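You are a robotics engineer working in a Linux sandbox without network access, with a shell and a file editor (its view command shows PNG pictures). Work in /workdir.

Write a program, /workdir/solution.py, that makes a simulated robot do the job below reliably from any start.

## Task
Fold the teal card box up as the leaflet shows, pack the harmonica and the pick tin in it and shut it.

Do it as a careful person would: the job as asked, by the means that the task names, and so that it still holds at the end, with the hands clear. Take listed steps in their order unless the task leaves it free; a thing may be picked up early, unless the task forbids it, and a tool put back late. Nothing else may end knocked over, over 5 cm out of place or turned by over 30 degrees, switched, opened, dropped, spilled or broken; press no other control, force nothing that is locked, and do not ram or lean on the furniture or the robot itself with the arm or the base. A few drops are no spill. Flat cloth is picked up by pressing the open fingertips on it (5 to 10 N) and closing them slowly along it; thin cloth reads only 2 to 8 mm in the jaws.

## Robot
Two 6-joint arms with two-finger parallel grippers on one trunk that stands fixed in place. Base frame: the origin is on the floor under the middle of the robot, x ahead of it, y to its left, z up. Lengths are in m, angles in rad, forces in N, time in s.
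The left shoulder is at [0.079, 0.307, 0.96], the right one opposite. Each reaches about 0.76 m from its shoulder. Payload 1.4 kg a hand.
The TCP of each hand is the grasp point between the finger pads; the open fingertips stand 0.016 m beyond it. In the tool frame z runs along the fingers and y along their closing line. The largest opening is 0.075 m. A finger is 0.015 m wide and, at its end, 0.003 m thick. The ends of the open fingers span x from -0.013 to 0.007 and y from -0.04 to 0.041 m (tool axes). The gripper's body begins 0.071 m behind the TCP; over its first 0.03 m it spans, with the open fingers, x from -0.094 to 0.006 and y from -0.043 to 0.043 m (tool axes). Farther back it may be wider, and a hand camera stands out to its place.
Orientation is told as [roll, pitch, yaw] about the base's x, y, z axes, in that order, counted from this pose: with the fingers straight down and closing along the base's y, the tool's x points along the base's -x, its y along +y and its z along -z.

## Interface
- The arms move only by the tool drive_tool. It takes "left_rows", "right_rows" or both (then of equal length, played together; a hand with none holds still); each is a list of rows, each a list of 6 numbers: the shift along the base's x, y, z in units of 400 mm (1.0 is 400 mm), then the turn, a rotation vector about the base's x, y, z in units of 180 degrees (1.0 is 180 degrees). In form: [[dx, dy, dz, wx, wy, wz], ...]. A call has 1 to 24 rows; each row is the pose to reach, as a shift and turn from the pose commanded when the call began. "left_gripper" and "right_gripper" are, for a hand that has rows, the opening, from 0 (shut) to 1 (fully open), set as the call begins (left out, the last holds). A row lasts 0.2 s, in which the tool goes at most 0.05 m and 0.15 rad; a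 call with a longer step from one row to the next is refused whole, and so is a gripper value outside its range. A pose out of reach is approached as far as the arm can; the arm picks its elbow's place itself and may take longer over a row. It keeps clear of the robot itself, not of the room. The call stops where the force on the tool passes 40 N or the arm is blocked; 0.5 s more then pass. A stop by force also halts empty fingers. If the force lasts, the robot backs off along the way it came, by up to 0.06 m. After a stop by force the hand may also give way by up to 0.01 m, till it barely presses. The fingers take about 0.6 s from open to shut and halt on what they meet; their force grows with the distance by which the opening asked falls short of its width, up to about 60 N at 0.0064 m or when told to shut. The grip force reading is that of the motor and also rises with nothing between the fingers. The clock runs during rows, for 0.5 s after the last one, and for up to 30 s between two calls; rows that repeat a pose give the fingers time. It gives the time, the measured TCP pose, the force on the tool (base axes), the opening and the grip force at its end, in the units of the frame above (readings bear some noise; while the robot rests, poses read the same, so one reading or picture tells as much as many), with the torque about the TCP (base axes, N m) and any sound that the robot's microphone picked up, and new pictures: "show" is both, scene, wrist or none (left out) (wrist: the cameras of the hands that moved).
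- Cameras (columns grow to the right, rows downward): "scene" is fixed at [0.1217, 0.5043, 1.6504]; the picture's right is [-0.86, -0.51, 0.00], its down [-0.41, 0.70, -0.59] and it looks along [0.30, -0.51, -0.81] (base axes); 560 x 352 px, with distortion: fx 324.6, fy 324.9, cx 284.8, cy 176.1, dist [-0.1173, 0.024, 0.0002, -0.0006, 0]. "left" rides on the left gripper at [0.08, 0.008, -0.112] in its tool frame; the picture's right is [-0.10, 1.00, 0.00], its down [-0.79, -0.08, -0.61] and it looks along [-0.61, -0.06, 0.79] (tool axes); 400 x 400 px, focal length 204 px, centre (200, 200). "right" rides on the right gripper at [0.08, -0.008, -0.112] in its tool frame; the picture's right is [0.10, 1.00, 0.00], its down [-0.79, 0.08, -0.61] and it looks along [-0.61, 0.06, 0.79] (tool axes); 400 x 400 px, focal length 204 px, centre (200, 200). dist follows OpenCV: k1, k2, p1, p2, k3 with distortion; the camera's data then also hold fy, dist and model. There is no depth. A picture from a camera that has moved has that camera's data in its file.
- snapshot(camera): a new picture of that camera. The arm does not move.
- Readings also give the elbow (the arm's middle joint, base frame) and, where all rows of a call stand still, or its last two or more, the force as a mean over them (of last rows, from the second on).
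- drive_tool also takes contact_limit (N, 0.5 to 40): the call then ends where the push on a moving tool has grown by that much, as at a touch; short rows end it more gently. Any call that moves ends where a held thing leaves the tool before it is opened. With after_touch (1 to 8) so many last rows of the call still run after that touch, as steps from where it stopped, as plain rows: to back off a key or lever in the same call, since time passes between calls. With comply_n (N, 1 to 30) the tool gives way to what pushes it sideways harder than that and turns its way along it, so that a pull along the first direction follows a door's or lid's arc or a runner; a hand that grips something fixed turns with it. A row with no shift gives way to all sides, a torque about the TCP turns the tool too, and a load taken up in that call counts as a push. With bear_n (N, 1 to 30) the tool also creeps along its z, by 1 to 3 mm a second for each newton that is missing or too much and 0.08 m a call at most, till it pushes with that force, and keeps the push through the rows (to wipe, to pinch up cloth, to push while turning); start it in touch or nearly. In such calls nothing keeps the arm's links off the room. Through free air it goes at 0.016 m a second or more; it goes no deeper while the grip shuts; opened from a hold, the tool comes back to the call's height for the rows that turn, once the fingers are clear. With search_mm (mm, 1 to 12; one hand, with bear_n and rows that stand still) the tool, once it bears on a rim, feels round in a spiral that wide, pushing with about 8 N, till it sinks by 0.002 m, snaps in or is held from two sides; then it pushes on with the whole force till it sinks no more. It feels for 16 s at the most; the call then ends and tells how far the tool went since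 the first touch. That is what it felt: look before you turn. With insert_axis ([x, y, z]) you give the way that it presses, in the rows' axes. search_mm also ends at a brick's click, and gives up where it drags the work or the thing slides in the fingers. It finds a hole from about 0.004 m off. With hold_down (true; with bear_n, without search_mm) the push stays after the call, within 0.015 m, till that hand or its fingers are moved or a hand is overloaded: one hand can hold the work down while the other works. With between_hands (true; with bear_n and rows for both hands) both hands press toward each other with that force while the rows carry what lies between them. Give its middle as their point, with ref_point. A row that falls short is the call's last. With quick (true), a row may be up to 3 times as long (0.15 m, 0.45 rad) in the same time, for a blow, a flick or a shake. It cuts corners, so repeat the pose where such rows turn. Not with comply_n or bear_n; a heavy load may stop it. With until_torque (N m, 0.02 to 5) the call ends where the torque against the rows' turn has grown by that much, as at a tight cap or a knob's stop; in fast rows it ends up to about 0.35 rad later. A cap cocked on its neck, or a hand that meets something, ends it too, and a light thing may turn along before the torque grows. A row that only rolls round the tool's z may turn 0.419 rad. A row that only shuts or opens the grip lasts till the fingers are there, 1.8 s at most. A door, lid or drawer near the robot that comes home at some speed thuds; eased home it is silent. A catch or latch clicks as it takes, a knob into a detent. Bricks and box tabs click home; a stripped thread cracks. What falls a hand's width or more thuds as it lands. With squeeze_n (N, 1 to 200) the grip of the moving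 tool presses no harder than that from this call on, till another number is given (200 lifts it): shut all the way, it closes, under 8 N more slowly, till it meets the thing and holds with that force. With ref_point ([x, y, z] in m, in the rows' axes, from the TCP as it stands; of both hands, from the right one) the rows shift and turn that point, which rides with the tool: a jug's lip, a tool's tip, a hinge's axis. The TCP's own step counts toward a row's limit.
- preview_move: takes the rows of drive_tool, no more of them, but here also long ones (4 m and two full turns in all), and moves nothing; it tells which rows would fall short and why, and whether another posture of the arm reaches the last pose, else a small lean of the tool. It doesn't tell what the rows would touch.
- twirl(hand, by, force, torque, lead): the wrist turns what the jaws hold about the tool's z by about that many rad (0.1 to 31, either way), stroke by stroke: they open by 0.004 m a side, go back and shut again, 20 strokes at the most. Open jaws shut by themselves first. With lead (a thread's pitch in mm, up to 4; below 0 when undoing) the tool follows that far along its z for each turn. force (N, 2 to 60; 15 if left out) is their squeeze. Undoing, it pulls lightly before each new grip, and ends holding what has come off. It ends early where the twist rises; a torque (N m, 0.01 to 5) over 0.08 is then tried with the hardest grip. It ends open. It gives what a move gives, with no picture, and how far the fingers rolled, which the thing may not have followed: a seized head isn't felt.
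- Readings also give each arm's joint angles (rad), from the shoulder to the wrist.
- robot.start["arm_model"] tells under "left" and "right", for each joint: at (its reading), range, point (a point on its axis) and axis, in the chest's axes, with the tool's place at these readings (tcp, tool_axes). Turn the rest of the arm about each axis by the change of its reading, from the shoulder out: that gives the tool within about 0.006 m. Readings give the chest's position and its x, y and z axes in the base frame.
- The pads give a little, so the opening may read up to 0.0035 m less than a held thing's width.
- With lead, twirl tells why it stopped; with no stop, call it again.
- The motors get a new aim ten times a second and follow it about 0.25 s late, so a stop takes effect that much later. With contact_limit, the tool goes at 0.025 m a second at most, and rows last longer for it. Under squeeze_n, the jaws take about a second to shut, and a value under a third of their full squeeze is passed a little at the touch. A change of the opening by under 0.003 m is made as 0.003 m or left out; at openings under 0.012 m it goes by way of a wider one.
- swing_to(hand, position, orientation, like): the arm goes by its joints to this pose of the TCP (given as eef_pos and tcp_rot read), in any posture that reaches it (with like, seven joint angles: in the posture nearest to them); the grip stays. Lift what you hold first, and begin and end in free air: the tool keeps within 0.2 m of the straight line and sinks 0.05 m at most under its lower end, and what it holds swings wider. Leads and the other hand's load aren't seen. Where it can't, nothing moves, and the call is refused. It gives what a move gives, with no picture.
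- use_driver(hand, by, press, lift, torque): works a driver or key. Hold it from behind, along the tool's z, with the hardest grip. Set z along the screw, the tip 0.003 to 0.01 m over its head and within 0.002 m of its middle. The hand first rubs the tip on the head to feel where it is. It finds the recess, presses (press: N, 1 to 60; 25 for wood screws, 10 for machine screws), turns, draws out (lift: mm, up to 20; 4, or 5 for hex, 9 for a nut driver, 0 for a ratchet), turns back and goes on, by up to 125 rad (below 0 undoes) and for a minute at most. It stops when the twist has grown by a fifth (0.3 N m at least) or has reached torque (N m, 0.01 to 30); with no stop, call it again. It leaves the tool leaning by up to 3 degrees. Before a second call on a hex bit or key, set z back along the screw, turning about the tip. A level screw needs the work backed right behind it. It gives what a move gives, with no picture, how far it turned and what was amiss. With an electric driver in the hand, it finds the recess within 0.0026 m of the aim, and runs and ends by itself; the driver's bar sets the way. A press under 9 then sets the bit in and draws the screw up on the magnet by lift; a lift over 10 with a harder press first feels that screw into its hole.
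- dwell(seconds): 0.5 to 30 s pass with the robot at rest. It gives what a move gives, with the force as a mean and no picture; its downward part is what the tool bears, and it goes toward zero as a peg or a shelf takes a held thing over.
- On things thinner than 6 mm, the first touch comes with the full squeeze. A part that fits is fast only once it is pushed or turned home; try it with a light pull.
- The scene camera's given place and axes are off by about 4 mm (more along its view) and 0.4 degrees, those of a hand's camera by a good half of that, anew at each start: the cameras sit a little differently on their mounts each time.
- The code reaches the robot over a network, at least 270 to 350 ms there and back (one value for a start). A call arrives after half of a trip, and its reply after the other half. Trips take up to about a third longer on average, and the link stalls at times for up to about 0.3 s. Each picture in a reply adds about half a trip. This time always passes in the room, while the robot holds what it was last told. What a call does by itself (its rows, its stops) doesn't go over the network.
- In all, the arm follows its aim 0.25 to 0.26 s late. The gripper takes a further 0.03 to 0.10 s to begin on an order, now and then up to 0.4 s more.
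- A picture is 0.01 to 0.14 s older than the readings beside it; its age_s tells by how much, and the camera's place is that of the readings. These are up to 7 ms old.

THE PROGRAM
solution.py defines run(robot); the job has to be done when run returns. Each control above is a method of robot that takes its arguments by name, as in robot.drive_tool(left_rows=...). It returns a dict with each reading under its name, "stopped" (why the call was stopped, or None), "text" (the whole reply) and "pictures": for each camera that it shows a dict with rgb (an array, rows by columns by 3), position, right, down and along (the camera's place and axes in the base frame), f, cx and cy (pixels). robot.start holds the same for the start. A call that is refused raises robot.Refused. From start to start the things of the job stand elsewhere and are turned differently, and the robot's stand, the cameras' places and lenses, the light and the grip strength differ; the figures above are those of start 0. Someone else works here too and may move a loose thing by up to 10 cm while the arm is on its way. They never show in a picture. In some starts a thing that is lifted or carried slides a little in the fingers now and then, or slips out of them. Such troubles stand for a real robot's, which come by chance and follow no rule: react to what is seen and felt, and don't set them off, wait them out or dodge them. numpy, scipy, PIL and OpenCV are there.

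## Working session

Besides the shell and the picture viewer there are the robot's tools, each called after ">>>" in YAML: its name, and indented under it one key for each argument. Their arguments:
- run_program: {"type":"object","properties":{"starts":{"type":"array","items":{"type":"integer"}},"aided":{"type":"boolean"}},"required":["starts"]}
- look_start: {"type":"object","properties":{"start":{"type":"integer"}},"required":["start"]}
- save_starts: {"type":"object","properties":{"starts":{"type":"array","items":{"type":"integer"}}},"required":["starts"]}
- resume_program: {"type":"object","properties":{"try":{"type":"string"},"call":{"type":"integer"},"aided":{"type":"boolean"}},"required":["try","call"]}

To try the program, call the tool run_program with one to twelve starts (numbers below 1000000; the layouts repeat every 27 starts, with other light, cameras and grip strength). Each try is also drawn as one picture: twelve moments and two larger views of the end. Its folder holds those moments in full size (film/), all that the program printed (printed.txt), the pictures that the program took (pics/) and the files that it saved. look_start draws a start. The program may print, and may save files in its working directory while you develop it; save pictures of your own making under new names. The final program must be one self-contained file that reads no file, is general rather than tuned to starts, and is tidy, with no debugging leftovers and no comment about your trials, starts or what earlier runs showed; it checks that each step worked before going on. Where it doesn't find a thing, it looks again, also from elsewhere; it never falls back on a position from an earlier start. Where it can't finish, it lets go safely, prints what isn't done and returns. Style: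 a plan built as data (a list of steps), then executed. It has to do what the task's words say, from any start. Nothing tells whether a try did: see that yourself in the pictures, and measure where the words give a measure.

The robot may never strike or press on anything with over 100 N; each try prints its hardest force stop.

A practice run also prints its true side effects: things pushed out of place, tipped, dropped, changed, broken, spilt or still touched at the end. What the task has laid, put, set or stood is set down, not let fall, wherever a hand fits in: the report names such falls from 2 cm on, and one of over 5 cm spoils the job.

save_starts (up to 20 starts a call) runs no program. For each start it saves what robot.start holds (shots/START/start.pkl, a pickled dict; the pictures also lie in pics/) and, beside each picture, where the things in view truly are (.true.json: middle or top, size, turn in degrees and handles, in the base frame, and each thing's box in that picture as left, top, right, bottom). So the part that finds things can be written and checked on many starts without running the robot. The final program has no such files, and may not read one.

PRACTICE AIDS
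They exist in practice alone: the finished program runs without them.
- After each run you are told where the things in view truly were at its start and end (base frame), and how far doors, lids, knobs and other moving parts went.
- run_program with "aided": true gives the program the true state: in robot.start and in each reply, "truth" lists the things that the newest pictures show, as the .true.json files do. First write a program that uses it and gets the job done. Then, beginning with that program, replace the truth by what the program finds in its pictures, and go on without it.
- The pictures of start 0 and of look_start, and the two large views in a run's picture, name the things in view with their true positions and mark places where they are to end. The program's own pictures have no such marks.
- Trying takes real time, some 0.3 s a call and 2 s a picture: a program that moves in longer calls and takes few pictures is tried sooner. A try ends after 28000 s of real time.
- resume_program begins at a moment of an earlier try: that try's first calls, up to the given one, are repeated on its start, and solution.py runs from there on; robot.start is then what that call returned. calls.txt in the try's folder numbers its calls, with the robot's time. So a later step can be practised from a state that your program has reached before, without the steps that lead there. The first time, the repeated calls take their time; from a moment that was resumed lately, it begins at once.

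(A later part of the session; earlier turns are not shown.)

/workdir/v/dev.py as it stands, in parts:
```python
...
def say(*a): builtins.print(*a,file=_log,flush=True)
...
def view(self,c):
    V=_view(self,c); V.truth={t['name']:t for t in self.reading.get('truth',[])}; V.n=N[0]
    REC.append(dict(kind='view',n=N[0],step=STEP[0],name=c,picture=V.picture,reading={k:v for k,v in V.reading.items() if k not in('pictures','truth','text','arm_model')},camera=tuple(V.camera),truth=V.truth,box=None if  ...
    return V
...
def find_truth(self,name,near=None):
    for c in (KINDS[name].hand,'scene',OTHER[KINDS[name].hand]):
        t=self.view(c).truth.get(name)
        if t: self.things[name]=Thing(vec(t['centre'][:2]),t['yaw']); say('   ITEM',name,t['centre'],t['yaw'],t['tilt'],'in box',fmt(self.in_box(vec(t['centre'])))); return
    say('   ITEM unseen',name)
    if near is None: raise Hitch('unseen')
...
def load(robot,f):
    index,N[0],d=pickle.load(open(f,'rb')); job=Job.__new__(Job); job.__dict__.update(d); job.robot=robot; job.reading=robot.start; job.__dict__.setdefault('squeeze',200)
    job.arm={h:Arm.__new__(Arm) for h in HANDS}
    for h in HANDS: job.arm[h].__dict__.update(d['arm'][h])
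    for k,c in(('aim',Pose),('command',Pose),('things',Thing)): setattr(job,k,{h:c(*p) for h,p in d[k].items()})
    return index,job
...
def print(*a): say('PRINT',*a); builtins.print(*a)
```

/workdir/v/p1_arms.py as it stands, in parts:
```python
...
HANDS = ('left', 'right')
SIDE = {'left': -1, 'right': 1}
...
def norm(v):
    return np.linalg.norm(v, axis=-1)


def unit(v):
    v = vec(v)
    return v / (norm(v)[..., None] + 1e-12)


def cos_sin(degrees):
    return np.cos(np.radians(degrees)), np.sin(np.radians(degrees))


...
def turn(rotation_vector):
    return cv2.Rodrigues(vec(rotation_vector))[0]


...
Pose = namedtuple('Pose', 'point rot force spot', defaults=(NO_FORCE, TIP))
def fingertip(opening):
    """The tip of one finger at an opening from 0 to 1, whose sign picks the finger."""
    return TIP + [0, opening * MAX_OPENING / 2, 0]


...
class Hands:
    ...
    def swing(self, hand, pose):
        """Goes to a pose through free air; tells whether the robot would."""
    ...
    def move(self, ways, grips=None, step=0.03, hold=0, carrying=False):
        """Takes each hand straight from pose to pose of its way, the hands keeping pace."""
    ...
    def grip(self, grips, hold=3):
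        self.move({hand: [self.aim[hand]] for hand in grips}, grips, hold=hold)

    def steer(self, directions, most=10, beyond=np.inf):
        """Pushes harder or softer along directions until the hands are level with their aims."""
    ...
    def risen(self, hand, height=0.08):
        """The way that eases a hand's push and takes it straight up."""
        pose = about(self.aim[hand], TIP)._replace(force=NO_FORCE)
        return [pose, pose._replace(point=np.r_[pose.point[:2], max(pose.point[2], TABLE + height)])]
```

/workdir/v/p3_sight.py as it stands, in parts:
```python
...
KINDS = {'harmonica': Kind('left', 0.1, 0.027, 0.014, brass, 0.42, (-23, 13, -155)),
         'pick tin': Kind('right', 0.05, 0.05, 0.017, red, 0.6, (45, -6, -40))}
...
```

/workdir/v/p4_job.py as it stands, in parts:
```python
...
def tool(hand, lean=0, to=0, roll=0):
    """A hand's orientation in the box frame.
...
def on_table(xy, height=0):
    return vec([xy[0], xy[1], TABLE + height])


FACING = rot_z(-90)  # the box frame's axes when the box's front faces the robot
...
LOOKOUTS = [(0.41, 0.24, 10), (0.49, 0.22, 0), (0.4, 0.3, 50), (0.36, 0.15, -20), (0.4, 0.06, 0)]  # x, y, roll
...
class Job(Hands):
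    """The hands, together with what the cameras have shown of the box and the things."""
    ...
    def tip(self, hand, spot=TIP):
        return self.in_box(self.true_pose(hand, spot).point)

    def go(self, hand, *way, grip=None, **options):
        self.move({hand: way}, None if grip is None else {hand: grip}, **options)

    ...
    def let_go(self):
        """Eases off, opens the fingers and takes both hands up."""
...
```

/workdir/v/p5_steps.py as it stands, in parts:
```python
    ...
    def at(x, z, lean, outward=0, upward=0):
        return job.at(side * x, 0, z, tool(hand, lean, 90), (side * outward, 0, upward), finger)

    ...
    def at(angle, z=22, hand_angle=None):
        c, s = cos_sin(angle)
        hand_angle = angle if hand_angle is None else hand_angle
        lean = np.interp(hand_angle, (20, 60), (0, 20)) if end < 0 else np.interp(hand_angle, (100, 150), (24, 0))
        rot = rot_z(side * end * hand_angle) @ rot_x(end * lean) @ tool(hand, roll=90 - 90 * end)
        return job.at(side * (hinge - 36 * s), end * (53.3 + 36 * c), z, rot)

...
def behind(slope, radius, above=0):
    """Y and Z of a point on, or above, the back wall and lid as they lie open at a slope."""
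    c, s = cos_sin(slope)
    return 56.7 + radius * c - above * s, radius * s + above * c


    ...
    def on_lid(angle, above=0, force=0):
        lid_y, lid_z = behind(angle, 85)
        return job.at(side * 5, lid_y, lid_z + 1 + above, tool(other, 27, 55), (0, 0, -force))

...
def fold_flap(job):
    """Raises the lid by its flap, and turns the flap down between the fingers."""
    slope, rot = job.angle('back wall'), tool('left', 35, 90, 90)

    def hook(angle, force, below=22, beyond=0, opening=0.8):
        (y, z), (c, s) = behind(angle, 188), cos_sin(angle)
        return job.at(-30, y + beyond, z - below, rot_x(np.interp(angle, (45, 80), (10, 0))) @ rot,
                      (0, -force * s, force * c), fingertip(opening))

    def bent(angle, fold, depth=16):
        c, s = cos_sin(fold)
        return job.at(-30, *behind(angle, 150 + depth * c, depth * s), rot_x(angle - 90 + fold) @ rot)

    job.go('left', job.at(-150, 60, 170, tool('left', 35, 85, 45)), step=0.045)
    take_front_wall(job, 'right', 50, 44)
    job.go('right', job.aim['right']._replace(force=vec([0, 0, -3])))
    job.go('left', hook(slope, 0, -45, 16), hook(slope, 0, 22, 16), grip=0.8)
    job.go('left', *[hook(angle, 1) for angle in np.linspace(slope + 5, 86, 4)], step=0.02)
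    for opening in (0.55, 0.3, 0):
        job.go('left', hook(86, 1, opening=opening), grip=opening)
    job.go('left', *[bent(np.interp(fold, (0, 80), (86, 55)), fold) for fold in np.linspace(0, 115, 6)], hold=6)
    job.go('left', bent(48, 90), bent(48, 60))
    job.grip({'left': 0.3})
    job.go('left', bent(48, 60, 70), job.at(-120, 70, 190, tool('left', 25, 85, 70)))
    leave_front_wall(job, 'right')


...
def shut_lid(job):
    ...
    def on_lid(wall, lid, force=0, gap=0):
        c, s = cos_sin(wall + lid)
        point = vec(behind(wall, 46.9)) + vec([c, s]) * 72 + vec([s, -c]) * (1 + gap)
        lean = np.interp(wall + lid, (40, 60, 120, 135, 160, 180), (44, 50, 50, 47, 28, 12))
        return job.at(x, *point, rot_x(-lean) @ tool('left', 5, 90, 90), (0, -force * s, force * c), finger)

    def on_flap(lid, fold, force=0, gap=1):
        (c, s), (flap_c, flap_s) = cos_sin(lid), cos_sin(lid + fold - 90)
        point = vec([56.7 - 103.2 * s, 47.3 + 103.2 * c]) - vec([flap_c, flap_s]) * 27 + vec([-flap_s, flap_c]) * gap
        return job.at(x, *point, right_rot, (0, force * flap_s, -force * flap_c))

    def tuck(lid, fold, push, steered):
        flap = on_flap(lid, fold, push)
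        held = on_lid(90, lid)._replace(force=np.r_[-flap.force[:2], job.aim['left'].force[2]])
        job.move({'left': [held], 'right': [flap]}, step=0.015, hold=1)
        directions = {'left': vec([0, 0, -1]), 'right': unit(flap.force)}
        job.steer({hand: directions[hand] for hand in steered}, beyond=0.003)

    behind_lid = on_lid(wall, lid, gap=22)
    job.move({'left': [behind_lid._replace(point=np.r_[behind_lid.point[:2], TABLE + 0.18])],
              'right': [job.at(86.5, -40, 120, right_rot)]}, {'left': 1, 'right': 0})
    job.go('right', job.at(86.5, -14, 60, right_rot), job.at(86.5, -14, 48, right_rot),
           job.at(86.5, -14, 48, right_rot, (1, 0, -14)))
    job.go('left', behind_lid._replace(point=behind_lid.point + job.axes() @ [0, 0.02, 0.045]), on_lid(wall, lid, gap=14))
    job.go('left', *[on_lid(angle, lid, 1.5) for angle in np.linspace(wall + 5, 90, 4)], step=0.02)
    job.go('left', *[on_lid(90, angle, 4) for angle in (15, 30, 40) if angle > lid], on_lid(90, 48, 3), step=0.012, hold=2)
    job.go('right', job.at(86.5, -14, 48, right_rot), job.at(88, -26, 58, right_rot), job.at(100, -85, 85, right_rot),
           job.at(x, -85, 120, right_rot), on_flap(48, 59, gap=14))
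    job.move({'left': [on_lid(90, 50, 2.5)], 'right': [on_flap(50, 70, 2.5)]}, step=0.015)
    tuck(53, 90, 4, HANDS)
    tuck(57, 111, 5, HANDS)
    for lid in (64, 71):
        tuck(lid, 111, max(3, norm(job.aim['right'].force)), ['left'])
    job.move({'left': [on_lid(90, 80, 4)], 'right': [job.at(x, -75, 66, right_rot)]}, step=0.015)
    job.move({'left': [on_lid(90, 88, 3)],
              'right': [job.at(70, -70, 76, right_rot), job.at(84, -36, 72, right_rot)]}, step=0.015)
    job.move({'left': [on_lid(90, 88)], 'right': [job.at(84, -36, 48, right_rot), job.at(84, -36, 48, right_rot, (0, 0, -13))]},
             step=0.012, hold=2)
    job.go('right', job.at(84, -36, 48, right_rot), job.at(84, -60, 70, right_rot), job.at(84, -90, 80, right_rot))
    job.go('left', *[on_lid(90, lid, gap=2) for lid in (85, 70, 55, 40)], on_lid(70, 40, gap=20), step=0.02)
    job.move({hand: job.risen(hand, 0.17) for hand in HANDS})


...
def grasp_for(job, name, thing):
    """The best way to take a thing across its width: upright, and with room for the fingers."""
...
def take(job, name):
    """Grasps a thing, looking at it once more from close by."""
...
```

```bash
cd /workdir; cat > v/lid.py <<'E'
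import re,sys,glob,numpy as np
def geo(l,r):
    p=np.array([l[0]-56.7,l[1]]); d=np.hypot(*p); c=np.clip((d*d-46.9**2-72**2)/(2*46.9*72),-1,1); L=np.arccos(c)
    w=np.arctan2(p[1],p[0])-np.arctan2(72*np.sin(L),46.9+72*c); e=np.array([56.7+46.9*np.cos(w)+103.2*np.cos(w+L),46.9*np.sin(w)+103.2*np.sin(w+L)])
    v=np.array([r[0]+3,r[1]])-e; a=np.arctan2(v[1],v[0])%(2*np.pi); t=e+38.4*v/np.hypot(*v)
    return f'w{np.degrees(w):.0f} l{np.degrees(L):.0f} f{np.degrees(a-w-L):.0f} r{np.hypot(*v):.0f} tip({t[0]:.0f},{t[1]:.0f})'
for run in sys.argv[1:]:
  for d in sorted(glob.glob(f'/workdir/runs/{run}*')):
    t=open(d+'/log.txt').read()
    for part in t.split('] shut the lid')[1:]:
        pos={}; out={}; key=None
        for line in part.split('\n'):
            for h,y,z,ay,az,f in re.findall(r'([lr]) -?\d+,(-?\d+),(-?\d+) aim 50,(-?\d+),(-?\d+) f (\S+)',line):
                pos[h]=(int(y),int(z))
                if h=='l': key=(int(ay),int(az)); F=f
            if key and 65<key[1]<90 and key[0]<0 and line.startswith('#') and 'r' in pos: out[key]=geo(pos['l'],pos['r'])
        m=re.findall(r'(?:TRUE|SEEN).*?(bw=.*)',part)
        print(d[14:],' | '.join(out.values()),'=>',m[0][:18] if m else '')
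E
python3 v/lid.py 077 078 080 086;  awk '/== .*shut the lid/{n++} n==2' runs/086_start38/log.txt | grep -v '!!' | cut -c1-130 | head -14
```

```text
077_start0 w99 l43 f129 r31 tip(-31,72) | w109 l33 f140 r39 tip(-32,70) | w111 l37 f141 r42 tip(-35,62) => bw=87 l=93 lf=86 r
077_start13 w95 l51 f122 r28 tip(-34,68) | w95 l56 f127 r30 tip(-32,59) | w99 l57 f133 r33 tip(-32,52) => bw=87 l=94 lf=86 r
077_start18 w106 l32 f135 r35 tip(-31,75) | w109 l33 f142 r38 tip(-31,70) | w114 l33 f144 r42 tip(-35,63) => bw=87 l=94 lf=86 r
078_start14 w97 l47 f127 r26 tip(-32,69) | w98 l51 f134 r30 tip(-30,61) | w99 l55 f135 r33 tip(-31,54) => bw=88 l=94 lf=85 r
078_start2 w105 l35 f132 r37 tip(-33,74) | w111 l31 f134 r40 tip(-37,69) | w114 l33 f137 r45 tip(-40,62) => bw=51 l=42 lf=71 r
078_start2 w97 l47 f125 r32 tip(-33,69) | w103 l45 f130 r33 tip(-36,63) | w106 l47 f130 r38 tip(-39,55) => bw=87 l=94 lf=86 r
078_start21 w95 l49 f120 r28 tip(-35,69) | w96 l54 f126 r29 tip(-33,61) | w97 l57 f127 r32 tip(-35,54) => bw=88 l=95 lf=85 r
078_start24 w105 l35 f135 r31 tip(-30,74) | w111 l31 f143 r36 tip(-31,70) | w116 l30 f148 r41 tip(-34,64) => bw=87 l=93 lf=87 r
078_start4 w106 l32 f134 r35 tip(-32,75) | w117 l21 f147 r40 tip(-31,74) | w125 l15 f153 r47 tip(-34,70) => bw=87 l=91 lf=88 r
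078_start9 w101 l42 f129 r31 tip(-33,71) | w101 l46 f134 r32 tip(-32,64) | w102 l51 f136 r36 tip(-32,57) => bw=87 l=94 lf=86 r
080_start2 w96 l49 f128 r28 tip(-30,68) | w97 l55 f137 r29 tip(-27,60) | w98 l61 f141 r30 tip(-27,50) => bw=87 l=93 lf=86 r
086_start28 w97 l47 f127 r29 tip(-32,69) | w94 l58 f127 r28 tip(-31,58) | w94 l66 f131 r29 tip(-30,47) => bw=87 l=94 lf=86 r
086_start30 w92 l54 f121 r23 tip(-33,66) | w94 l58 f129 r25 tip(-31,58) | w96 l63 f138 r27 tip(-27,50) => bw=87 l=93 lf=86 r
086_start32 w90 l59 f115 r21 tip(-35,63) | w90 l63 f119 r22 tip(-34,55) | w92 l67 f121 r24 tip(-34,46) => bw=87 l=94 lf=86 r
086_start33 w93 l52 f122 r28 tip(-33,67) | w96 l54 f132 r28 tip(-30,60) | w96 l63 f135 r28 tip(-29,49) => bw=87 l=94 lf=86 r
086_start38 w91 l55 f117 r25 tip(-35,66) | w101 l48 f135 r33 tip(-32,62) | w100 l59 f139 r31 tip(-30,50) => bw=52 l=56 lf=83 r
086_start38 w116 l12 f136 r47 tip(-31,85) | w121 l4 f142 r54 tip(-29,86) | w127 l0 f146 r60 tip(-31,82) => bw=52 l=56 lf=82 r
086_start38 w116 l12 f137 r47 tip(-30,85) | w112 l22 f137 r50 tip(-31,80) | w114 l21 f138 r57 tip(-33,78) => bw=52 l=56 lf=78 r
086_start39 w90 l56 f112 r25 tip(-37,67) | w92 l60 f117 r26 tip(-36,57) | w92 l67 f121 r24 tip(-34,46) => bw=88 l=95 lf=85 r
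== [320] shut the lid (real 1078s)
#321 647s l 49,85,176 aim 50,84,180 f 0,0,0 w74.5 | r 86,-39,124 aim 86,-40,120 f 0,0,0 w0.0 | 
#322 649s r 87,-19,40 aim 87,-14,48 f 1,-0,-14 w0.0 | 
#323 650s l 49,74,116 aim 50,77,112 f 0,0,0 w74.5 | 
#324 652s l 47,4,103 aim 50,1,92 f -0,-1,-1 w74.5 | 
#325 654s l 47,3,104 aim 50,4,96 f -0,-2,-2 w74.8 | 
#326 657s r 49,-52,120 aim 50,-50,122 f 0,0,0 w0.0 | 
#327 658s l 48,0,103 aim 50,2,94 f -0,-2,-2 w74.5 | r 49,-46,101 aim 50,-46,101 f 0,1,-2 w0.0 | 
#328 660s l 49,-4,103 aim 50,-0,91 f 0,-3,-2 w74.5 | r 48,-39,91 aim 50,-43,88 f -0,3,-2 w0.0 | 
#329 661s l 49,-3,102 aim 50,-0,91 f 0,-3,-4 w74.8 | 
#330 662s l 49,-3,101 aim 50,-0,91 f 0,-3,-5 w74.8 | 
#331 663s l 49,-3,101 aim 50,-0,91 f 0,-3,-7 w74.8 | 
#332 665s l 49,-3,100 aim 50,-0,91 f 0,-3,-8 w75.0 | 
#333 666s l 49,-8,100 aim 50,-3,87 f 0,-5,-8 w74.8 | r 47,-31,80 aim 50,-36,77 f -0,5,-1 w0.0 | 
```

```bash
cd /workdir; v/mk "resume='auto',tries=1,spy=['shut']"
```

```text
(no output)
```

>>> resume_program:
  try: "086_start38"
  call: 291
  aided: true

```text
start 38: the program ran to its end; ended at 657 s after 67 calls; force stops 0; side effects: none; picture: runs/087_start38/film.png
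truly, at the start (base frame, m): teal card box middle [0.505, 0.017, 0.751], turned -152.0 degrees; harmonica middle [0.491, 0.293, 0.76], turned -26.0 degrees; teal card box inside top [0.506, 0.015, 0.753], turned -152.0 degrees; pick tin middle [0.475, -0.259, 0.759], turned -88.0 degrees; teal card box right side middle [0.408, -0.036, 0.751], turned to -0.0 degrees (shut 90.0, open 0.0); teal card box right front ear middle [0.369, 0.037, 0.751], turned to -0.0 degrees (shut 90.0, open 0.0); teal card box right back ear middle [0.446, -0.106, 0.751], turned to 0.0 degrees (shut 90.0, open 0.0); teal card box right lid wing middle [0.492, -0.169, 0.751], turned to 0.0 degrees (shut 90.0, open 0.0); teal card box front wall middle [0.467, 0.087, 0.751], turned to -0.0 degrees (shut 90.0, open 0.0); teal card box wall top middle [0.454, 0.111, 0.751], turned to -0.0 degrees (shut 90.0, open 0.0); teal card box back wall middle [0.543, -0.054, 0.751], turned to -0.0 degrees (shut 90.0, open 0.0); teal card box inner wall middle [0.441, 0.134, 0.751], turned to -0.0 degrees (shut 90.0, open 0.0); teal card box lid middle [0.578, -0.12, 0.751], turned to -0.0 degrees (shut 90.0, open 0.0); teal card box lid flap middle [0.612, -0.182, 0.751], turned to 0.0 degrees (shut 90.0, open 0.0); teal card box left side middle [0.602, 0.069, 0.751], turned to -0.0 degrees (shut 90.0, open 0.0); teal card box left front ear middle [0.563, 0.141, 0.751], turned to -0.0 degrees (shut 90.0, open 0.0)
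truly, at the end (base frame, m): teal card box wall top middle [0.391, -0.073, 0.799], turned to 88.0 degrees (shut 90.0, open 0.0); teal card box front wall middle [0.391, -0.076, 0.775], turned to 89.4 degrees (shut 90.0, open 0.0); teal card box inner wall middle [0.391, -0.069, 0.776], turned to 91.2 degrees (shut 90.0, open 0.0); teal card box lid flap middle [0.391, -0.064, 0.776], turned to 85.1 degrees (shut 90.0, open 0.0); teal card box lid middle [0.39, -0.012, 0.797], turned to 94.6 degrees (shut 90.0, open 0.0); teal card box back wall middle [0.39, 0.039, 0.775], turned to 87.5 degrees (shut 90.0, open 0.0); teal card box right side middle [0.477, -0.018, 0.775], turned to 89.6 degrees (shut 90.0, open 0.0); teal card box left lid wing middle [0.309, -0.015, 0.78], turned to 92.0 degrees (shut 90.0, open 0.0); teal card box left side middle [0.304, -0.02, 0.775], turned to 89.6 degrees (shut 90.0, open 0.0); orange t-shirt middle [0.735, 0.369, 0.784], its own corners (two of the hem, then the upper outer ends) [[0.814, 0.373, 0.751], [0.744, 0.361, 0.751], [0.681, 0.464, 0.751], [0.788, 0.307, 0.751]], the middle of its top edge [0.654, 0.381, 0.76], 17% lying open; red plug middle [0.612, -0.441, 0.757], turned 90.0 degrees
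truly, parts that move: teal card box right side turns from 90 (shut) to 0 (open) degrees: -0 at the start, -0.1 to 145.5 on the way, 89.6 at the end; teal card box right front ear turns from 90 (shut) to 0 (open) degrees: -0 at the start, -25.9 to 148.9 on the way, 89.6 at the end; teal card box right back ear turns from 90 (shut) to 0 (open) degrees: 0 at the start, -25.9 to 149.3 on the way, 89.4 at the end; teal card box right lid wing turns from 90 (shut) to 0 (open) degrees: 0 at the start, -0.1 to 172 on the way, 92 at the end; teal card box front wall turns from 90 (shut) to 0 (open) degrees: -0 at the start, -0.1 to 90.8 on the way, 89.4 at the end; teal card box wall top turns from 90 (shut) to 0 (open) degrees: -0 at the start, -0 to 98.5 on the way, 88 at the end; teal card box back wall turns from 90 (shut) to 0 (open) degrees: -0 at the start, -0.5 to 90.5 on the way, 87.5 at the end; teal card box inner wall turns from 90 (shut) to 0 (open) degrees: -0 at the start, -0 to 110 on the way, 91.2 at the end
ALL DONE
```

```bash
cd /workdir; grep -v '!!' runs/087*/log.txt | sed -E 's/ w[0-9.]+//g;s/aim [-0-9,]+ //g' | tr '\n' ' ' | sed 's/#/\n#/g;s/  */ /g' | cut -c1-170 | head -40
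```

```text
resume /workdir/runs/086_start38/state_291.pkl == [291] shut the lid (real 0s) 
#292 592s l 49,165,177 f 0,0,0 | r 86,-40,122 f 0,0,0 | spy (390,-21,-1.0) 
#295 596s r 88,-19,40 f 1,0,-14 | spy (390,-21,-1.0) 
#297 598s l 51,161,64 f 0,0,0 | spy (389,-21,-1.0) 
#299 601s l 48,57,116 f 0,-1,-0 | spy (389,-21,-1.0) rbe=89 lbe=89 bw=84 l=6 
#301 604s l 47,4,95 f -0,-2,-2 | spy (389,-22,-1.0) rbe=90 lbe=90 bw=90 l=46 
#303 608s r 50,-53,120 f 0,0,0 | spy (389,-22,-1.0) rbe=90 lbe=90 bw=90 l=46 
#305 610s l 47,2,93 f -0,-2,-2 | r 51,-48,100 f 0,1,-2 | spy (390,-23,-1.0) rbe=90 lbe=90 bw=90 l=49 lf=74 
#308 612s l 47,-2,90 f 0,-3,-2 | r 50,-44,88 f -0,3,-2 | spy (389,-23,-1.0) rbe=90 lbe=90 bw=90 l=54 lf=94 
#311 614s l 47,-6,88 f -0,-5,-2 | r 52,-36,81 f 0,5,-1 | spy (390,-21,-0.0) rbe=89 lbe=89 bw=88 l=61 lf=109 
#314 617s l 47,-7,89 f -0,-5,-2 | spy (390,-21,-0.0) rbe=89 lbe=89 bw=87 l=63 lf=108 
#316 618s l 47,-7,88 f -0,-5,-2 | spy (390,-21,-0.0) rbe=89 lbe=89 bw=87 l=63 lf=108 
#318 620s l 47,-7,88 f -0,-5,-3 | spy (390,-21,-0.0) rbe=89 lbe=89 bw=86 l=64 lf=107 
#320 622s l 47,-6,88 f -0,-5,-3 | spy (390,-21,-0.0) rbe=89 lbe=89 bw=86 l=65 lf=106 
#322 623s l 47,-8,81 f 0,-5,-3 | r 51,-38,70 f -0,5,-0 | spy (390,-19,1.0) rbe=89 lbe=89 bw=85 l=73 lf=105 
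#325 625s l 47,-8,80 f 0,-5,-3 | spy (390,-19,1.0) rbe=89 lbe=89 bw=85 l=73 lf=105 
#327 627s l 47,-12,74 f 0,-5,-3 | r 51,-40,58 f -0,5,0 | spy (390,-19,1.0) rbe=89 lbe=89 bw=86 l=78 lf=106 
#330 629s l 47,-12,73 f 0,-5,-3 | spy (390,-19,1.0) rbe=89 lbe=89 bw=86 l=78 lf=106 
#332 631s l 47,-12,73 f 0,-5,-4 | spy (390,-19,1.0) rbe=89 lbe=89 bw=86 l=78 lf=106 
#334 632s l 47,-12,73 f 0,-5,-4 | spy (390,-19,1.0) rbe=89 lbe=89 bw=86 l=78 lf=106 
#336 634s l 47,-12,73 f 0,-5,-4 | spy (390,-19,1.0) rbe=89 lbe=89 bw=86 l=78 lf=106 
#338 636s l 50,-13,55 f 0,-1,-4 | r 47,-74,63 f 0,0,0 | spy (390,-19,1.0) rbe=89 lbe=89 bw=87 l=93 lf=87 
#341 639s l 49,-15,52 f 0,-0,-3 | r 82,-36,75 f 0,0,0 | spy (390,-19,1.0) rbe=89 lbe=90 bw=87 l=94 lf=86 llw=92 
#344 642s l 49,-15,52 f 0,0,0 | r 83,-40,40 f 0,0,-13 | spy (390,-19,1.0) rbe=89 lbe=89 bw=87 l=95 lf=85 llw=92 
#347 645s r 82,-88,76 f 0,0,0 | spy (390,-19,1.0) rbe=89 lbe=89 bw=88 l=95 lf=85 llw=92 
#349 649s l 52,69,114 f 0,0,0 | spy (390,-19,1.0) rbe=89 lbe=89 bw=88 l=95 lf=85 
#351 651s l 48,96,166 f 0,0,0 | r 83,-88,166 f 0,0,0 | spy (390,-19,1.0) rbe=89 lbe=89 bw=88 l=95 lf=85 
#354 656s l 59,91,178 f 0,0,0 | r -0,-90,178 f 0,0,0 | spy (390,-19,1.0) rbe=89 bw=88 l=95 lf=85 llw=92 TRUE (390,-19,1.0) rs=90 rfe=90 lfe=90 rbe=89 fw=89 wt=88 iw=91 bw
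```

```bash
cd /workdir; awk '/== .*pack the harm/{n++} n>=1 && n<=2' runs/086_start35/log.txt | grep -v '!!' | cut -c1-150; sed -n '/^Kind = /,$p' v/p3_sight.py
```

```text
== [231] pack the harmonica (real 775s)
#232 477s r 340,-47,180 aim 343,-46,180 f 0,0,0 w0.0 | 
#233 479s l -289,100,78 aim -293,100,75 f 0,0,0 w74.8 | 
   SPOT #234 harmonica 0.63 at 462,303 103 true 460,296,760 103.0 tilt 0
#235 482s l -296,108,8 aim -297,107,4 f 0,0,0 w54.7 | 
#236 484s l -296,107,6 aim -297,107,4 f 0,0,0 w26.5 | 
#237 486s l -268,99,62 aim -23,13,64 f 0,0,0 w0.0 |  stopped in row 5 (left hand): the held thing left the tool; the commanded pose is now the measure
PRINT pack the harmonica: stopped in row 5 (left hand): the held thing left the tool; the commanded pose is now the measured one
#238 487s l -267,99,68 aim -266,99,68 f 0,0,0 w0.0 | r 340,-47,181 aim 340,-47,181 f 0,0,0 w0.0 | 
#239 489s l -266,99,68 aim -266,99,68 f 0,0,0 w25.8 | r 340,-47,181 aim 340,-47,181 f 0,0,0 w25.8 | 
#240 491s l -268,98,126 aim -266,99,130 f 0,0,0 w25.8 | r 340,-47,181 aim 340,-47,181 f 0,0,0 w25.8 | 
#241 494s l -90,63,179 aim -89,62,180 f 0,0,0 w0.0 | r 93,-4,182 aim 90,-2,180 f 0,0,0 w0.0 | 
   TRUE (363,-1,-90.0) rs=89 ls=89 lfe=90 rbe=84 lbe=86 fw=89 wt=87 iw=92 bw=20 rlw=93 llw=93  
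   err (-3.6,5.5,1.2) [0.5s] share 0.89
== [243] pack the harmonica (real 805s)
#244 499s r 344,-44,180 aim 344,-46,180 f 0,0,0 w0.0 | 
#245 501s l -294,106,75 aim -296,108,75 f 0,0,0 w74.8 | 
   SPOT #246 harmonica 0.31 at 471,320 130 true 459,307,764 129.0 tilt 90
#247 503s r 344,-44,180 aim 344,-46,180 f 0,0,0 w0.0 | 
#248 504s l -295,106,175 aim -296,108,180 f 0,0,0 w0.0 | 
#249 506s swing l 410,241,948 
   SPOT #250 harmonica 0.33 at 460,310 128 true 459,307,764 129.0 tilt 90
#251 509s swing l 489,220,951 
   SPOT #252 harmonica 0.32 at 722,386 155 true 459,307,764 129.0 tilt 90
#253 512s swing l 401,300,949 
   SPOT #254 harmonica 0.27 at 272,-80 89 true 459,307,764 129.0 tilt 90
#255 515s swing l 360,149,950 
   SPOT #256 harmonica 0.49 at 457,310 126 true 459,307,764 129.0 tilt 90
#257 519s l -301,104,78 aim -303,104,75 f 0,0,0 w75.1 | 
   SPOT #258 harmonica 0.30 at 453,308 128 true 459,307,764 129.0 tilt 90
#259 521s r 344,-44,181 aim 344,-46,180 f 0,0,0 w0.0 | 
#260 523s l -302,103,175 aim -303,104,180 f 0,0,0 w0.0 | 
#261 524s swing l 411,242,949 
   SPOT #262 harmonica 0.35 at 460,310 128 true 459,307,764 129.0 tilt 90
#263 527s swing l 489,221,952 
   SPOT #264 harmonica 0.35 at 458,306 126 true 459,307,764 129.0 tilt 90
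#265 530s swing l 401,299,949 
   SPOT #266 harmonica 0.27 at 718,390 155 true 459,307,764 129.0 tilt 90
#267 533s swing l 360,150,949 
   SPOT #268 harmonica 0.50 at 458,310 127 true 459,307,764 129.0 tilt 90
#269 539s l -301,105,7 aim -303,104,4 f 0,0,0 w54.7 | 
#270 542s l -302,105,6 aim -303,104,4 f 0,0,0 w19.4 | 
PRINT pack the harmonica: the fingers missed the harmonica
#271 542s l -302,105,6 aim -303,104,4 f 0,0,0 w19.4 | r 344,-44,181 aim 344,-46,180 f 0,0,0 w0.0 | 
#272 544s l -302,104,5 aim -303,104,4 f 0,0,0 w45.2 | r 344,-44,181 aim 344,-46,180 f 0,0,0 w25.8 | 
#273 546s l -302,105,128 aim -303,104,130 f 0,0,0 w45.2 | r 344,-44,181 aim 344,-46,180 f 0,0,0 w25.8 | 
#274 550s l -91,59,177 aim -89,62,180 f 0,0,0 w0.0 | r 91,-2,179 aim 90,-1,180 f 0,0,0 w0.0 | 
   TRUE (363,-1,-90.0) rs=89 ls=89 lfe=90 rbe=84 lbe=86 fw=89 wt=87 iw=92 bw=20 rlw=93 llw=93  
   err (-3.9,4.9,1.2) [0.6s] share 0.89
Kind = namedtuple('Kind', 'hand length width rim tint least_score in_box')
KINDS = {'harmonica': Kind('left', 0.1, 0.027, 0.014, brass, 0.42, (-23, 13, -155)),
         'pick tin': Kind('right', 0.05, 0.05, 0.017, red, 0.6, (45, -6, -40))}
Thing = namedtuple('Thing', 'xy heading')


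def outline_of(kind):
    """Points around a thing that lies along x, and their outward normals."""
    if kind.length == kind.width:
        normals = vec(cos_sin(np.arange(0, 360, 12))).T
        return normals * kind.width / 2, normals
    points = ([(x * kind.length, kind.width / 2) for x in np.linspace(-0.45, 0.45, 10)]
              + [(kind.length / 2, y * kind.width) for y in np.linspace(-0.35, 0.35, 6)])
    normals = [(0, 1)] * 10 + [(1, 0)] * 6
    return np.r_[points, -vec(points)], np.r_[normals, -vec(normals)]


def scan_for(view, kind, centre, span, grid, headings):
    """The place near a centre where a thing's outline shows best, and how well it does."""
    reach, rim = int(span / grid), int(0.065 / grid)
    cells = np.mgrid[-reach - rim:reach + rim + 1, -reach - rim:reach + rim + 1].transpose(1, 2, 0)
    pixels = view.project(np.dstack([centre + cells * grid, np.full(cells.shape[:2], TABLE + kind.rim)]))
    rgb = np.dstack([view.at(channel, pixels) for channel in view.rgb.transpose(2, 0, 1)]).astype('f4')
    rgb = cv2.GaussianBlur(rgb, (0, 0), 0.001 / grid)
    light = rgb.mean(-1) + 20
    maps = np.stack([np.log(light) / 0.3, np.clip(kind.tint(rgb) / light / 0.35, 0, 2)])
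    best, size = (-np.inf, None), 2 * reach + 1
    for heading in headings:
        points, normals = [part @ rot_z(heading)[:2, :2].T for part in outline_of(kind)]
        score = np.zeros((size, size), 'f4')
        for corners in np.round((points[:, None] + normals[:, None] * [[-0.002], [0.003], [0.008]]) / grid).astype(int):
            inner, outer, beyond = [maps[:, i:i + size, j:j + size] for i, j in corners + rim]
            edge = 0.4 * np.minimum(abs(inner[0] - outer[0]), 1) + np.clip(inner[1] - outer[1], -1, 1)
            score += np.nan_to_num(edge - 0.3 * np.minimum(abs(outer - beyond).sum(0), 1)) / len(points)
        if score.max() > best[0]:
            shift = (vec(np.unravel_index(score.argmax(), score.shape)) - reach) * grid
            best = score.max(), Thing(centre + shift, heading)
    return best


def spot_thing(view, kind, centre, span):
    is_long = kind.length > kind.width
    _, rough = scan_for(view, kind, centre, span, 0.002, range(0, 180, 5) if is_long else [0])
    return scan_for(view, kind, rough.xy, 0.005, 0.0005, rough.heading + np.arange(-4, 5) if is_long else [0])
```

```bash
cd /workdir; sed -n '/^def brass/,/^Kind = /p' v/p3_sight.py; python3 - <<'E'
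import pickle,numpy as np,cv2
R=[r for r in pickle.load(open('runs/086_start35/rec.pkl','rb')) if r['kind']=='view']
ims=[]
for n in (234,246,250,256):
    r=[r for r in R if r['n']==n][0]; p=r['picture']; t=r['truth']['harmonica']; b=t.get('box')
    im=np.array(p['rgb']).astype('uint8')
    v=np.array(t['centre'])-p['position']; u=p['cx']+p['f']*(v@p['right'])/(v@p['along']); w=p['cy']+p['f']*(v@p['down'])/(v@p['along'])
    s=int(p['f']*0.075/(v@p['along'])); im=cv2.copyMakeBorder(im,200,200,200,200,0)[int(w)+200-s:int(w)+200+s,int(u)+200-s:int(u)+200+s]
    ims.append(cv2.resize(im,(300,300),interpolation=cv2.INTER_CUBIC))
cv2.imwrite('v/m.png',np.hstack(ims)[:,:,::-1])
E
```

```text
def brass(rgb):
    return np.minimum(rgb[..., 1], 1.2 * rgb[..., 0]) - rgb[..., 2] - np.maximum(0, rgb[..., 0] - 1.5 * rgb[..., 1])


def red(rgb):
    return rgb[..., 0] - rgb[..., 1:].max(-1)


# rim: the height of its outline; in_box: X and Y of its place, and the heading of the hand that lays it there
Kind = namedtuple('Kind', 'hand length width rim tint least_score in_box')
```

View /workdir/v/m.png

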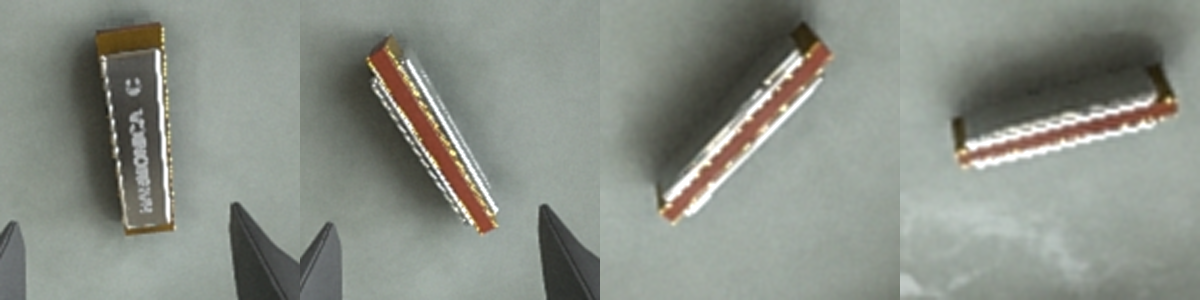

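```bash
cd /workdir; python3 - <<'E'
p='v/p5_steps.py'; s=open(p).read()
def rep(a,b):
    global s
    assert s.count(a)==1,(s.count(a),a); s=s.replace(a,b)
# flap hook
rep('''    slope, rot = job.angle('back wall'), tool('left', 35, 90, 90)
''','''    rot = tool('left', 35, 90, 90)
    slope = job.angle('back wall') + 0.75 * job.angle('lid')
''')
rep('''                      (0, -force * s, force * c), fingertip(opening))

    def bent''','''                      (0, -force, 0), fingertip(opening))

    def bent''')
rep('''        (y, z), (c, s) = behind(angle, 188), cos_sin(angle)
''','''        y, z = behind(angle, 188)
''')
rep('''    job.go('left', *[hook(angle, 1) for angle in np.linspace(slope + 5, 86, 4)], step=0.02)
''','''    job.go('left', *map(hook, np.linspace(slope + 2, 86, 5), (3.5, 2.5, 1.5, 1, 1)), step=0.02)
''')
a=s.index("    def tuck(lid, fold, push, steered):"); b=s.index("    behind_lid = on_lid(wall")
s=s[:a]+'''    def tuck(lid, fold, more):
        flap = on_flap(lid, fold, max(1.5, norm(job.aim['right'].force)) + more)
        held = on_lid(90, lid)._replace(force=np.r_[-flap.force[:2], np.interp(lid, (50, 64), (-2, -3.5))])
        job.move({'left': [held], 'right': [flap]}, step=0.015, hold=1)
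        job.steer({'right': unit(flap.force)}, beyond=0.003)

'''+s[b:]
a=s.index("    tuck(53, 90, 4, HANDS)"); b=s.index("    job.move({'left': [on_lid(90, 88, 3)]")
s=s[:a]+'''    for lid, fold, more in ((53, 90, 1), (57, 110, 1), (64, 110, 0), (72, 108, 0)):
        tuck(lid, fold, more)
    job.move({'left': [on_lid(90, 76, 3)], 'right': [job.at(x, -75, 66, right_rot)]}, step=0.015)
'''+s[b:]
rep("job.move({'left': [on_lid(90, 88, 3)],","job.move({'left': [on_lid(90, 88, 4)],")
open(p,'w').write(s)
E
cat > v/exp.py <<'E'
def looks(job,name):
    hand=KINDS[name].hand; job.go(hand,job.risen(hand,0.18)[1],grip=0)
    for x,y,roll in LOOKOUTS[:4]:
        job.swing(hand,Pose(on_table((x,-y*SIDE[hand]),0.2),FACING@tool(hand,10,20,roll))); job.view(hand)
    find_truth(job,name); th=job.things[name]; g=grasp_for(job,name,th)
    job.go(hand,*[Pose(on_table(th.xy,z),g.rot) for z in (0.13,0.075)],grip=1,step=.045); job.view(hand)
def drops(job):
    Job.find=find_truth
    for name,axis,angle,z in (('harmonica',0,50,.04),('harmonica',0,-50,.04),('harmonica',0,50,.04),('pick tin',1,-70,.045),('pick tin',1,-70,.06)):
        hand=KINDS[name].hand; say('DROP',name)
        try:
            try: take(job,name)
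            except Hitch as e: say(e)
            a=job.aim[hand]; up=a._replace(point=on_table((.42,-.27*SIDE[hand]),z+.03))
            job.go(hand,a._replace(point=a.point+[0,0,.05]),up,Pose(on_table(up.point,z),turn(a.rot[:,axis]*np.radians(angle))@a.rot))
            job.view('scene'); job.grip({hand:1}); looks(job,name)
        except (Hitch,job.robot.Refused) as e: say('trouble',e); job.let_go()
E
v/mk "resume='auto',only=drops,check=False"
```

```text
(no output)
```

>>> resume_program:
  try: "086_start35"
  call: 243
  aided: true

```text
start 35: the program ran to its end; ended at 637 s after 104 calls; force stops 0; side effects: pick tin was let fall 3 cm into its place; picture: runs/088_start35/film.png
truly, at the start (base frame, m): teal card box middle [0.469, 0.039, 0.751], turned -118.0 degrees; harmonica middle [0.46, 0.296, 0.76], turned 103.0 degrees; teal card box inside top [0.471, 0.038, 0.753], turned -118.0 degrees; pick tin middle [0.468, -0.205, 0.759], turned -104.0 degrees; teal card box inner wall middle [0.352, 0.102, 0.751], turned to -0.0 degrees (shut 90.0, open 0.0); teal card box left front ear middle [0.449, 0.175, 0.751], turned to -0.0 degrees (shut 90.0, open 0.0); teal card box wall top middle [0.375, 0.09, 0.751], turned to -0.0 degrees (shut 90.0, open 0.0); teal card box front wall middle [0.399, 0.077, 0.751], turned to -0.0 degrees (shut 90.0, open 0.0); teal card box left side middle [0.522, 0.136, 0.751], turned to -0.0 degrees (shut 90.0, open 0.0); teal card box right front ear middle [0.344, -0.019, 0.751], turned to -0.0 degrees (shut 90.0, open 0.0); teal card box left back ear middle [0.592, 0.097, 0.751], turned to 0.0 degrees (shut 90.0, open 0.0); teal card box right side middle [0.417, -0.058, 0.751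], turned to -0.0 degrees (shut 90.0, open 0.0); teal card box back wall middle [0.54, 0.001, 0.751], turned to -0.0 degrees (shut 90.0, open 0.0); red plug middle [0.612, -0.433, 0.757], turned 90.0 degrees; teal card box right back ear middle [0.487, -0.096, 0.751], turned to 0.0 degrees (shut 90.0, open 0.0); green plug middle [0.612, -0.474, 0.757], turned 90.0 degrees
truly, at the end (base frame, m): teal card box middle [0.363, -0.001, 0.751], turned -90.0 degrees; harmonica middle [0.415, 0.266, 0.76], turned 129.0 degrees; pick tin middle [0.452, -0.269, 0.759], turned 177.0 degrees; teal card box right lid wing middle [0.51, -0.081, 0.801], turned to 93.0 degrees (shut 90.0, open 0.0); teal card box right side middle [0.364, -0.088, 0.775], turned to 89.2 degrees (shut 90.0, open 0.0); red plug middle [0.612, -0.391, 0.757], turned 90.0 degrees; red plug middle [0.612, -0.433, 0.757], turned 90.0 degrees; green plug middle [0.612, -0.474, 0.757], turned 90.0 degrees; teal card box lid middle [0.513, 0.0, 0.785], turned to -0.5 degrees (shut 90.0, open 0.0); teal card box back wall middle [0.442, 0.0, 0.76], turned to 19.8 degrees (shut 90.0, open 0.0); teal card box lid flap middle [0.579, 0.001, 0.808], turned to 1.3 degrees (shut 90.0, open 0.0); teal card box wall top middle [0.309, -0.001, 0.799], turned to 87.3 degrees (shut 90.0, open 0.0); teal card box left side middle [0.362, 0.086, 0.775], turned to 89.2 degrees (shut 90.0, open 0.0); teal card box inner wall middle [0.313, -0.001, 0.776], turned to 91.8 degrees (shut 90.0, open 0.0); green plug middle [0.612, -0.516, 0.757], turned 90.0 degrees; teal card box front wall middle [0.306, -0.001, 0.775], turned to 89.4 degrees (shut 90.0, open 0.0)
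truly, parts that move: teal card box inner wall turns from 90 (shut) to 0 (open) degrees: -0 at the start, -0 to 110.6 on the way, 91.8 at the end; teal card box left front ear turns from 90 (shut) to 0 (open) degrees: -0 at the start, -11 to 146.5 on the way, 89.6 at the end; teal card box wall top turns from 90 (shut) to 0 (open) degrees: -0 at the start, -0 to 96.6 on the way, 87.3 at the end; teal card box front wall turns from 90 (shut) to 0 (open) degrees: -0 at the start, -0 to 92.5 on the way, 89.4 at the end; teal card box left side turns from 90 (shut) to 0 (open) degrees: -0 at the start, -0.1 to 139.8 on the way, 89.2 at the end; teal card box right front ear turns from 90 (shut) to 0 (open) degrees: -0 at the start, -24.3 to 149 on the way, 89.6 at the end; teal card box left back ear turns from 90 (shut) to 0 (open) degrees: 0 at the start, -11 to 150.7 on the way, 85.6 at the end; teal card box right side turns from 90 (shut) to 0 (open) degrees: -0 at the start, -0 to 144.9 on the way, 89.2 at the end
```

```bash
cd /workdir; v/L 088 'DROP|ITEM|trouble|missed|Error' 120 | uniq
```

```text
##### /workdir/runs/088_start35
DROP harmonica
   ITEM harmonica [0.459, 0.307, 0.764] 129.0 90 in box -300,106,14
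the fingers missed the harmonica
   ITEM harmonica [0.391, 0.25, 0.76] 126.0 0 in box -245,37,10
DROP harmonica
   ITEM harmonica [0.391, 0.25, 0.76] 126.0 0 in box -245,37,10
   ITEM harmonica [0.425, 0.268, 0.76] 114.0 0 in box -262,71,10
DROP harmonica
   ITEM harmonica [0.425, 0.268, 0.76] 114.0 0 in box -262,71,10
   ITEM harmonica [0.415, 0.266, 0.76] 129.0 0 in box -260,61,10
DROP pick tin
   ITEM pick tin [0.445, -0.279, 0.759] -117.0 0 in box 285,80,9
   ITEM pick tin [0.451, -0.271, 0.759] 177.0 0 in box 277,86,9
DROP pick tin
   ITEM pick tin [0.451, -0.271, 0.759] 177.0 0 in box 277,86,9
   ITEM pick tin [0.452, -0.269, 0.759] 177.0 0 in box 275,87,9
```

```bash
cd /workdir; cat > v/crop.py <<'E'
import pickle,numpy as np,cv2,sys
run,name,ns=sys.argv[1],sys.argv[2],sys.argv[3:]
import glob
R=[r for r in pickle.load(open(glob.glob(f'/workdir/runs/{run}*/rec.pkl')[0],'rb')) if r['kind']=='view' and name in r['truth'] and (not ns or str(r['n']) in ns)]
ims=[]
for r in R[:32]:
    p=r['picture']; t=r['truth'][name]
    im=np.array(p['rgb']).astype('uint8')
    v=np.array(t['centre'])-p['position']; u=p['cx']+p['f']*(v@p['right'])/(v@p['along']); w=p['cy']+p['f']*(v@p['down'])/(v@p['along'])
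    s=int(p['f']*0.065/(v@p['along'])); im=cv2.copyMakeBorder(im,400,400,400,400,0)[int(w)+400-s:int(w)+400+s,int(u)+400-s:int(u)+400+s]
    im=cv2.resize(im,(160,160),interpolation=cv2.INTER_CUBIC); cv2.putText(im,f"{r['n']}{r['name'][0]}",(2,12),0,.45,(255,255,0)); ims.append(im)
while len(ims)%8: ims.append(ims[0]*0)
cv2.imwrite('/workdir/v/m.png',np.vstack([np.hstack(ims[i:i+8]) for i in range(0,len(ims),8)])[:,:,::-1])
E
python3 v/crop.py 088 harmonica
```

```text
(no output)
```

View /workdir/v/m.png

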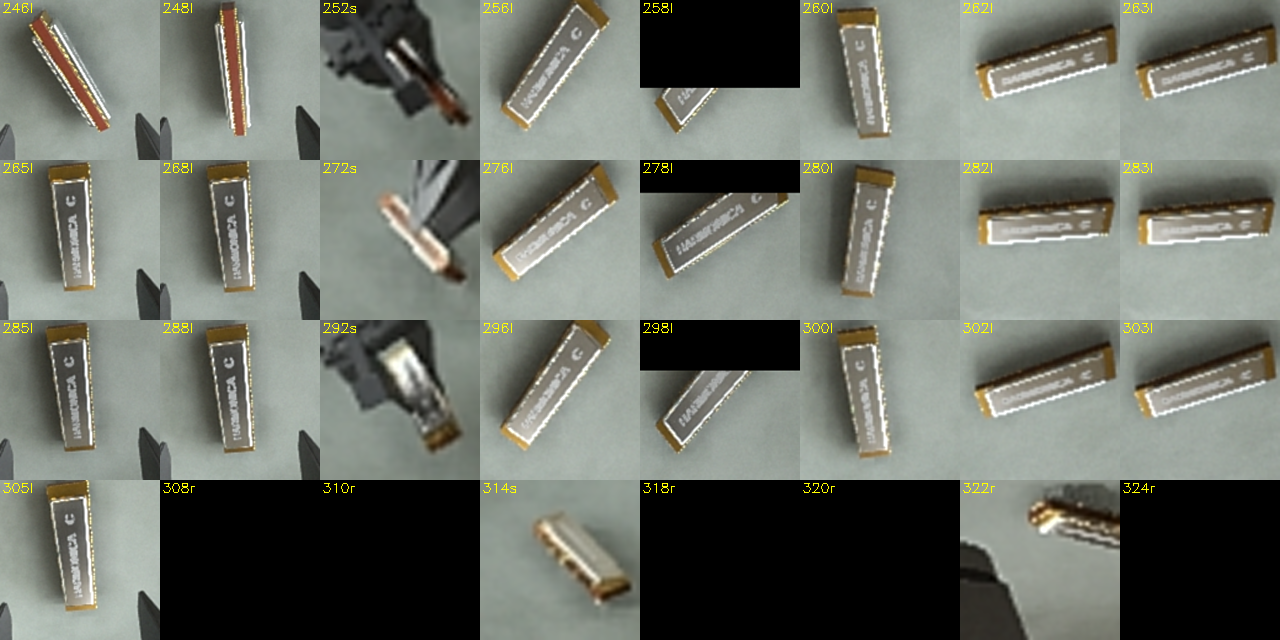

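```bash
cd /workdir; sed -i "s/for name,axis,angle,z in .*/for name,axis,angle,z in (('harmonica',0,90,0),('harmonica',0,72,.035),('harmonica',0,50,.04),('harmonica',0,-72,.035),('pick tin',1,-95,.05)):/" v/exp.py; sed -i "s/('harmonica',0,90,0)/('harmonica',0,50,.04)/" v/exp.py; v/mk "resume='auto',only=drops,check=False"
```

```text
(no output)
```

>>> resume_program:
  try: "086_start35"
  call: 243
  aided: true

```text
start 35: the program ran to its end; ended at 637 s after 104 calls; force stops 0; side effects: none; picture: runs/089_start35/film.png
truly, at the start (base frame, m): teal card box middle [0.469, 0.039, 0.751], turned -118.0 degrees; harmonica middle [0.46, 0.296, 0.76], turned 103.0 degrees; teal card box inside top [0.471, 0.038, 0.753], turned -118.0 degrees; pick tin middle [0.468, -0.205, 0.759], turned -104.0 degrees; teal card box inner wall middle [0.352, 0.102, 0.751], turned to -0.0 degrees (shut 90.0, open 0.0); teal card box left front ear middle [0.449, 0.175, 0.751], turned to -0.0 degrees (shut 90.0, open 0.0); teal card box wall top middle [0.375, 0.09, 0.751], turned to -0.0 degrees (shut 90.0, open 0.0); teal card box front wall middle [0.399, 0.077, 0.751], turned to -0.0 degrees (shut 90.0, open 0.0); teal card box left side middle [0.522, 0.136, 0.751], turned to -0.0 degrees (shut 90.0, open 0.0); teal card box right front ear middle [0.344, -0.019, 0.751], turned to -0.0 degrees (shut 90.0, open 0.0); teal card box left back ear middle [0.592, 0.097, 0.751], turned to 0.0 degrees (shut 90.0, open 0.0); teal card box right side middle [0.417, -0.058, 0.751], turned to -0.0 degrees (shut 90.0, open 0.0); teal card box back wall middle [0.54, 0.001, 0.751], turned to -0.0 degrees (shut 90.0, open 0.0); red plug middle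 [0.612, -0.433, 0.757], turned 90.0 degrees; teal card box right back ear middle [0.487, -0.096, 0.751], turned to 0.0 degrees (shut 90.0, open 0.0); green plug middle [0.612, -0.474, 0.757], turned 90.0 degrees
truly, at the end (base frame, m): teal card box middle [0.363, -0.001, 0.751], turned -90.0 degrees; harmonica middle [0.425, 0.28, 0.764], turned 153.0 degrees; teal card box inside top [0.365, -0.001, 0.753], turned -90.0 degrees; pick tin middle [0.456, -0.268, 0.759], turned -156.0 degrees; teal card box right lid wing middle [0.51, -0.081, 0.801], turned to 93.0 degrees (shut 90.0, open 0.0); teal card box right side middle [0.364, -0.088, 0.775], turned to 89.2 degrees (shut 90.0, open 0.0); teal card box right back ear middle [0.419, -0.061, 0.775], turned to 84.3 degrees (shut 90.0, open 0.0); red plug middle [0.612, -0.391, 0.757], turned 90.0 degrees; red plug middle [0.612, -0.433, 0.757], turned 90.0 degrees; green plug middle [0.612, -0.474, 0.757], turned 90.0 degrees; teal card box lid middle [0.513, 0.0, 0.785], turned to -0.5 degrees (shut 90.0, open 0.0); teal card box back wall middle [0.442, 0.0, 0.76], turned to 19.8 degrees (shut 90.0, open 0.0); teal card box lid flap middle [0.579, 0.001, 0.808], turned to 1.3 degrees (shut 90.0, open 0.0); teal card box wall top middle [0.309, -0.001, 0.799], turned to 87.3 degrees (shut 90.0, open 0.0); green plug middle [0.612, -0.516, 0.757], turned 90.0 degrees; teal card box left side middle [0.362, 0.086, 0.775], turned to 89.2 degrees (shut 90.0, open 0.0)
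truly, parts that move: teal card box inner wall turns from 90 (shut) to 0 (open) degrees: -0 at the start, -0 to 91.8 on the way, 91.8 at the end; teal card box left front ear turns from 90 (shut) to 0 (open) degrees: -0 at the start, -0 to -0 on the way, -0 at the end; teal card box wall top turns from 90 (shut) to 0 (open) degrees: -0 at the start, -0 to 87.3 on the way, 87.3 at the end; teal card box front wall turns from 90 (shut) to 0 (open) degrees: -0 at the start, -0 to 89.4 on the way, 89.4 at the end; teal card box left side turns from 90 (shut) to 0 (open) degrees: -0 at the start, -0 to 89.2 on the way, 89.2 at the end; teal card box right front ear turns from 90 (shut) to 0 (open) degrees: -0 at the start, -0 to -0 on the way, -0 at the end; teal card box left back ear turns from 90 (shut) to 0 (open) degrees: 0 at the start, 0 to 85.6 on the way, 85.6 at the end; teal card box right side turns from 90 (shut) to 0 (open) degrees: -0 at the start, -0 to 89.2 on the way, 89.2 at the end
```

```bash
cd /workdir; v/L 089 'DROP|ITEM|trouble|missed|Error' 120 | uniq;  python3 v/crop.py 089 harmonica
```

```text
##### /workdir/runs/089_start35
DROP harmonica
   ITEM harmonica [0.459, 0.307, 0.764] 129.0 90 in box -300,106,14
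the fingers missed the harmonica
   ITEM harmonica [0.418, 0.261, 0.764] 131.0 90 in box -255,64,14
DROP harmonica
   ITEM harmonica [0.418, 0.261, 0.764] 131.0 90 in box -255,64,14
the fingers missed the harmonica
   ITEM harmonica [0.418, 0.263, 0.764] 148.0 90 in box -257,64,14
DROP harmonica
   ITEM harmonica [0.418, 0.263, 0.764] 148.0 90 in box -257,64,14
the fingers missed the harmonica
   ITEM harmonica [0.417, 0.266, 0.764] 151.0 90 in box -260,63,14
DROP harmonica
   ITEM harmonica [0.417, 0.266, 0.764] 151.0 90 in box -260,63,14
the fingers missed the harmonica
   ITEM harmonica [0.425, 0.28, 0.764] 153.0 90 in box -274,71,14
DROP pick tin
   ITEM pick tin [0.445, -0.279, 0.759] -117.0 0 in box 285,80,9
   ITEM pick tin [0.456, -0.268, 0.759] -156.0 0 in box 274,91,9
```

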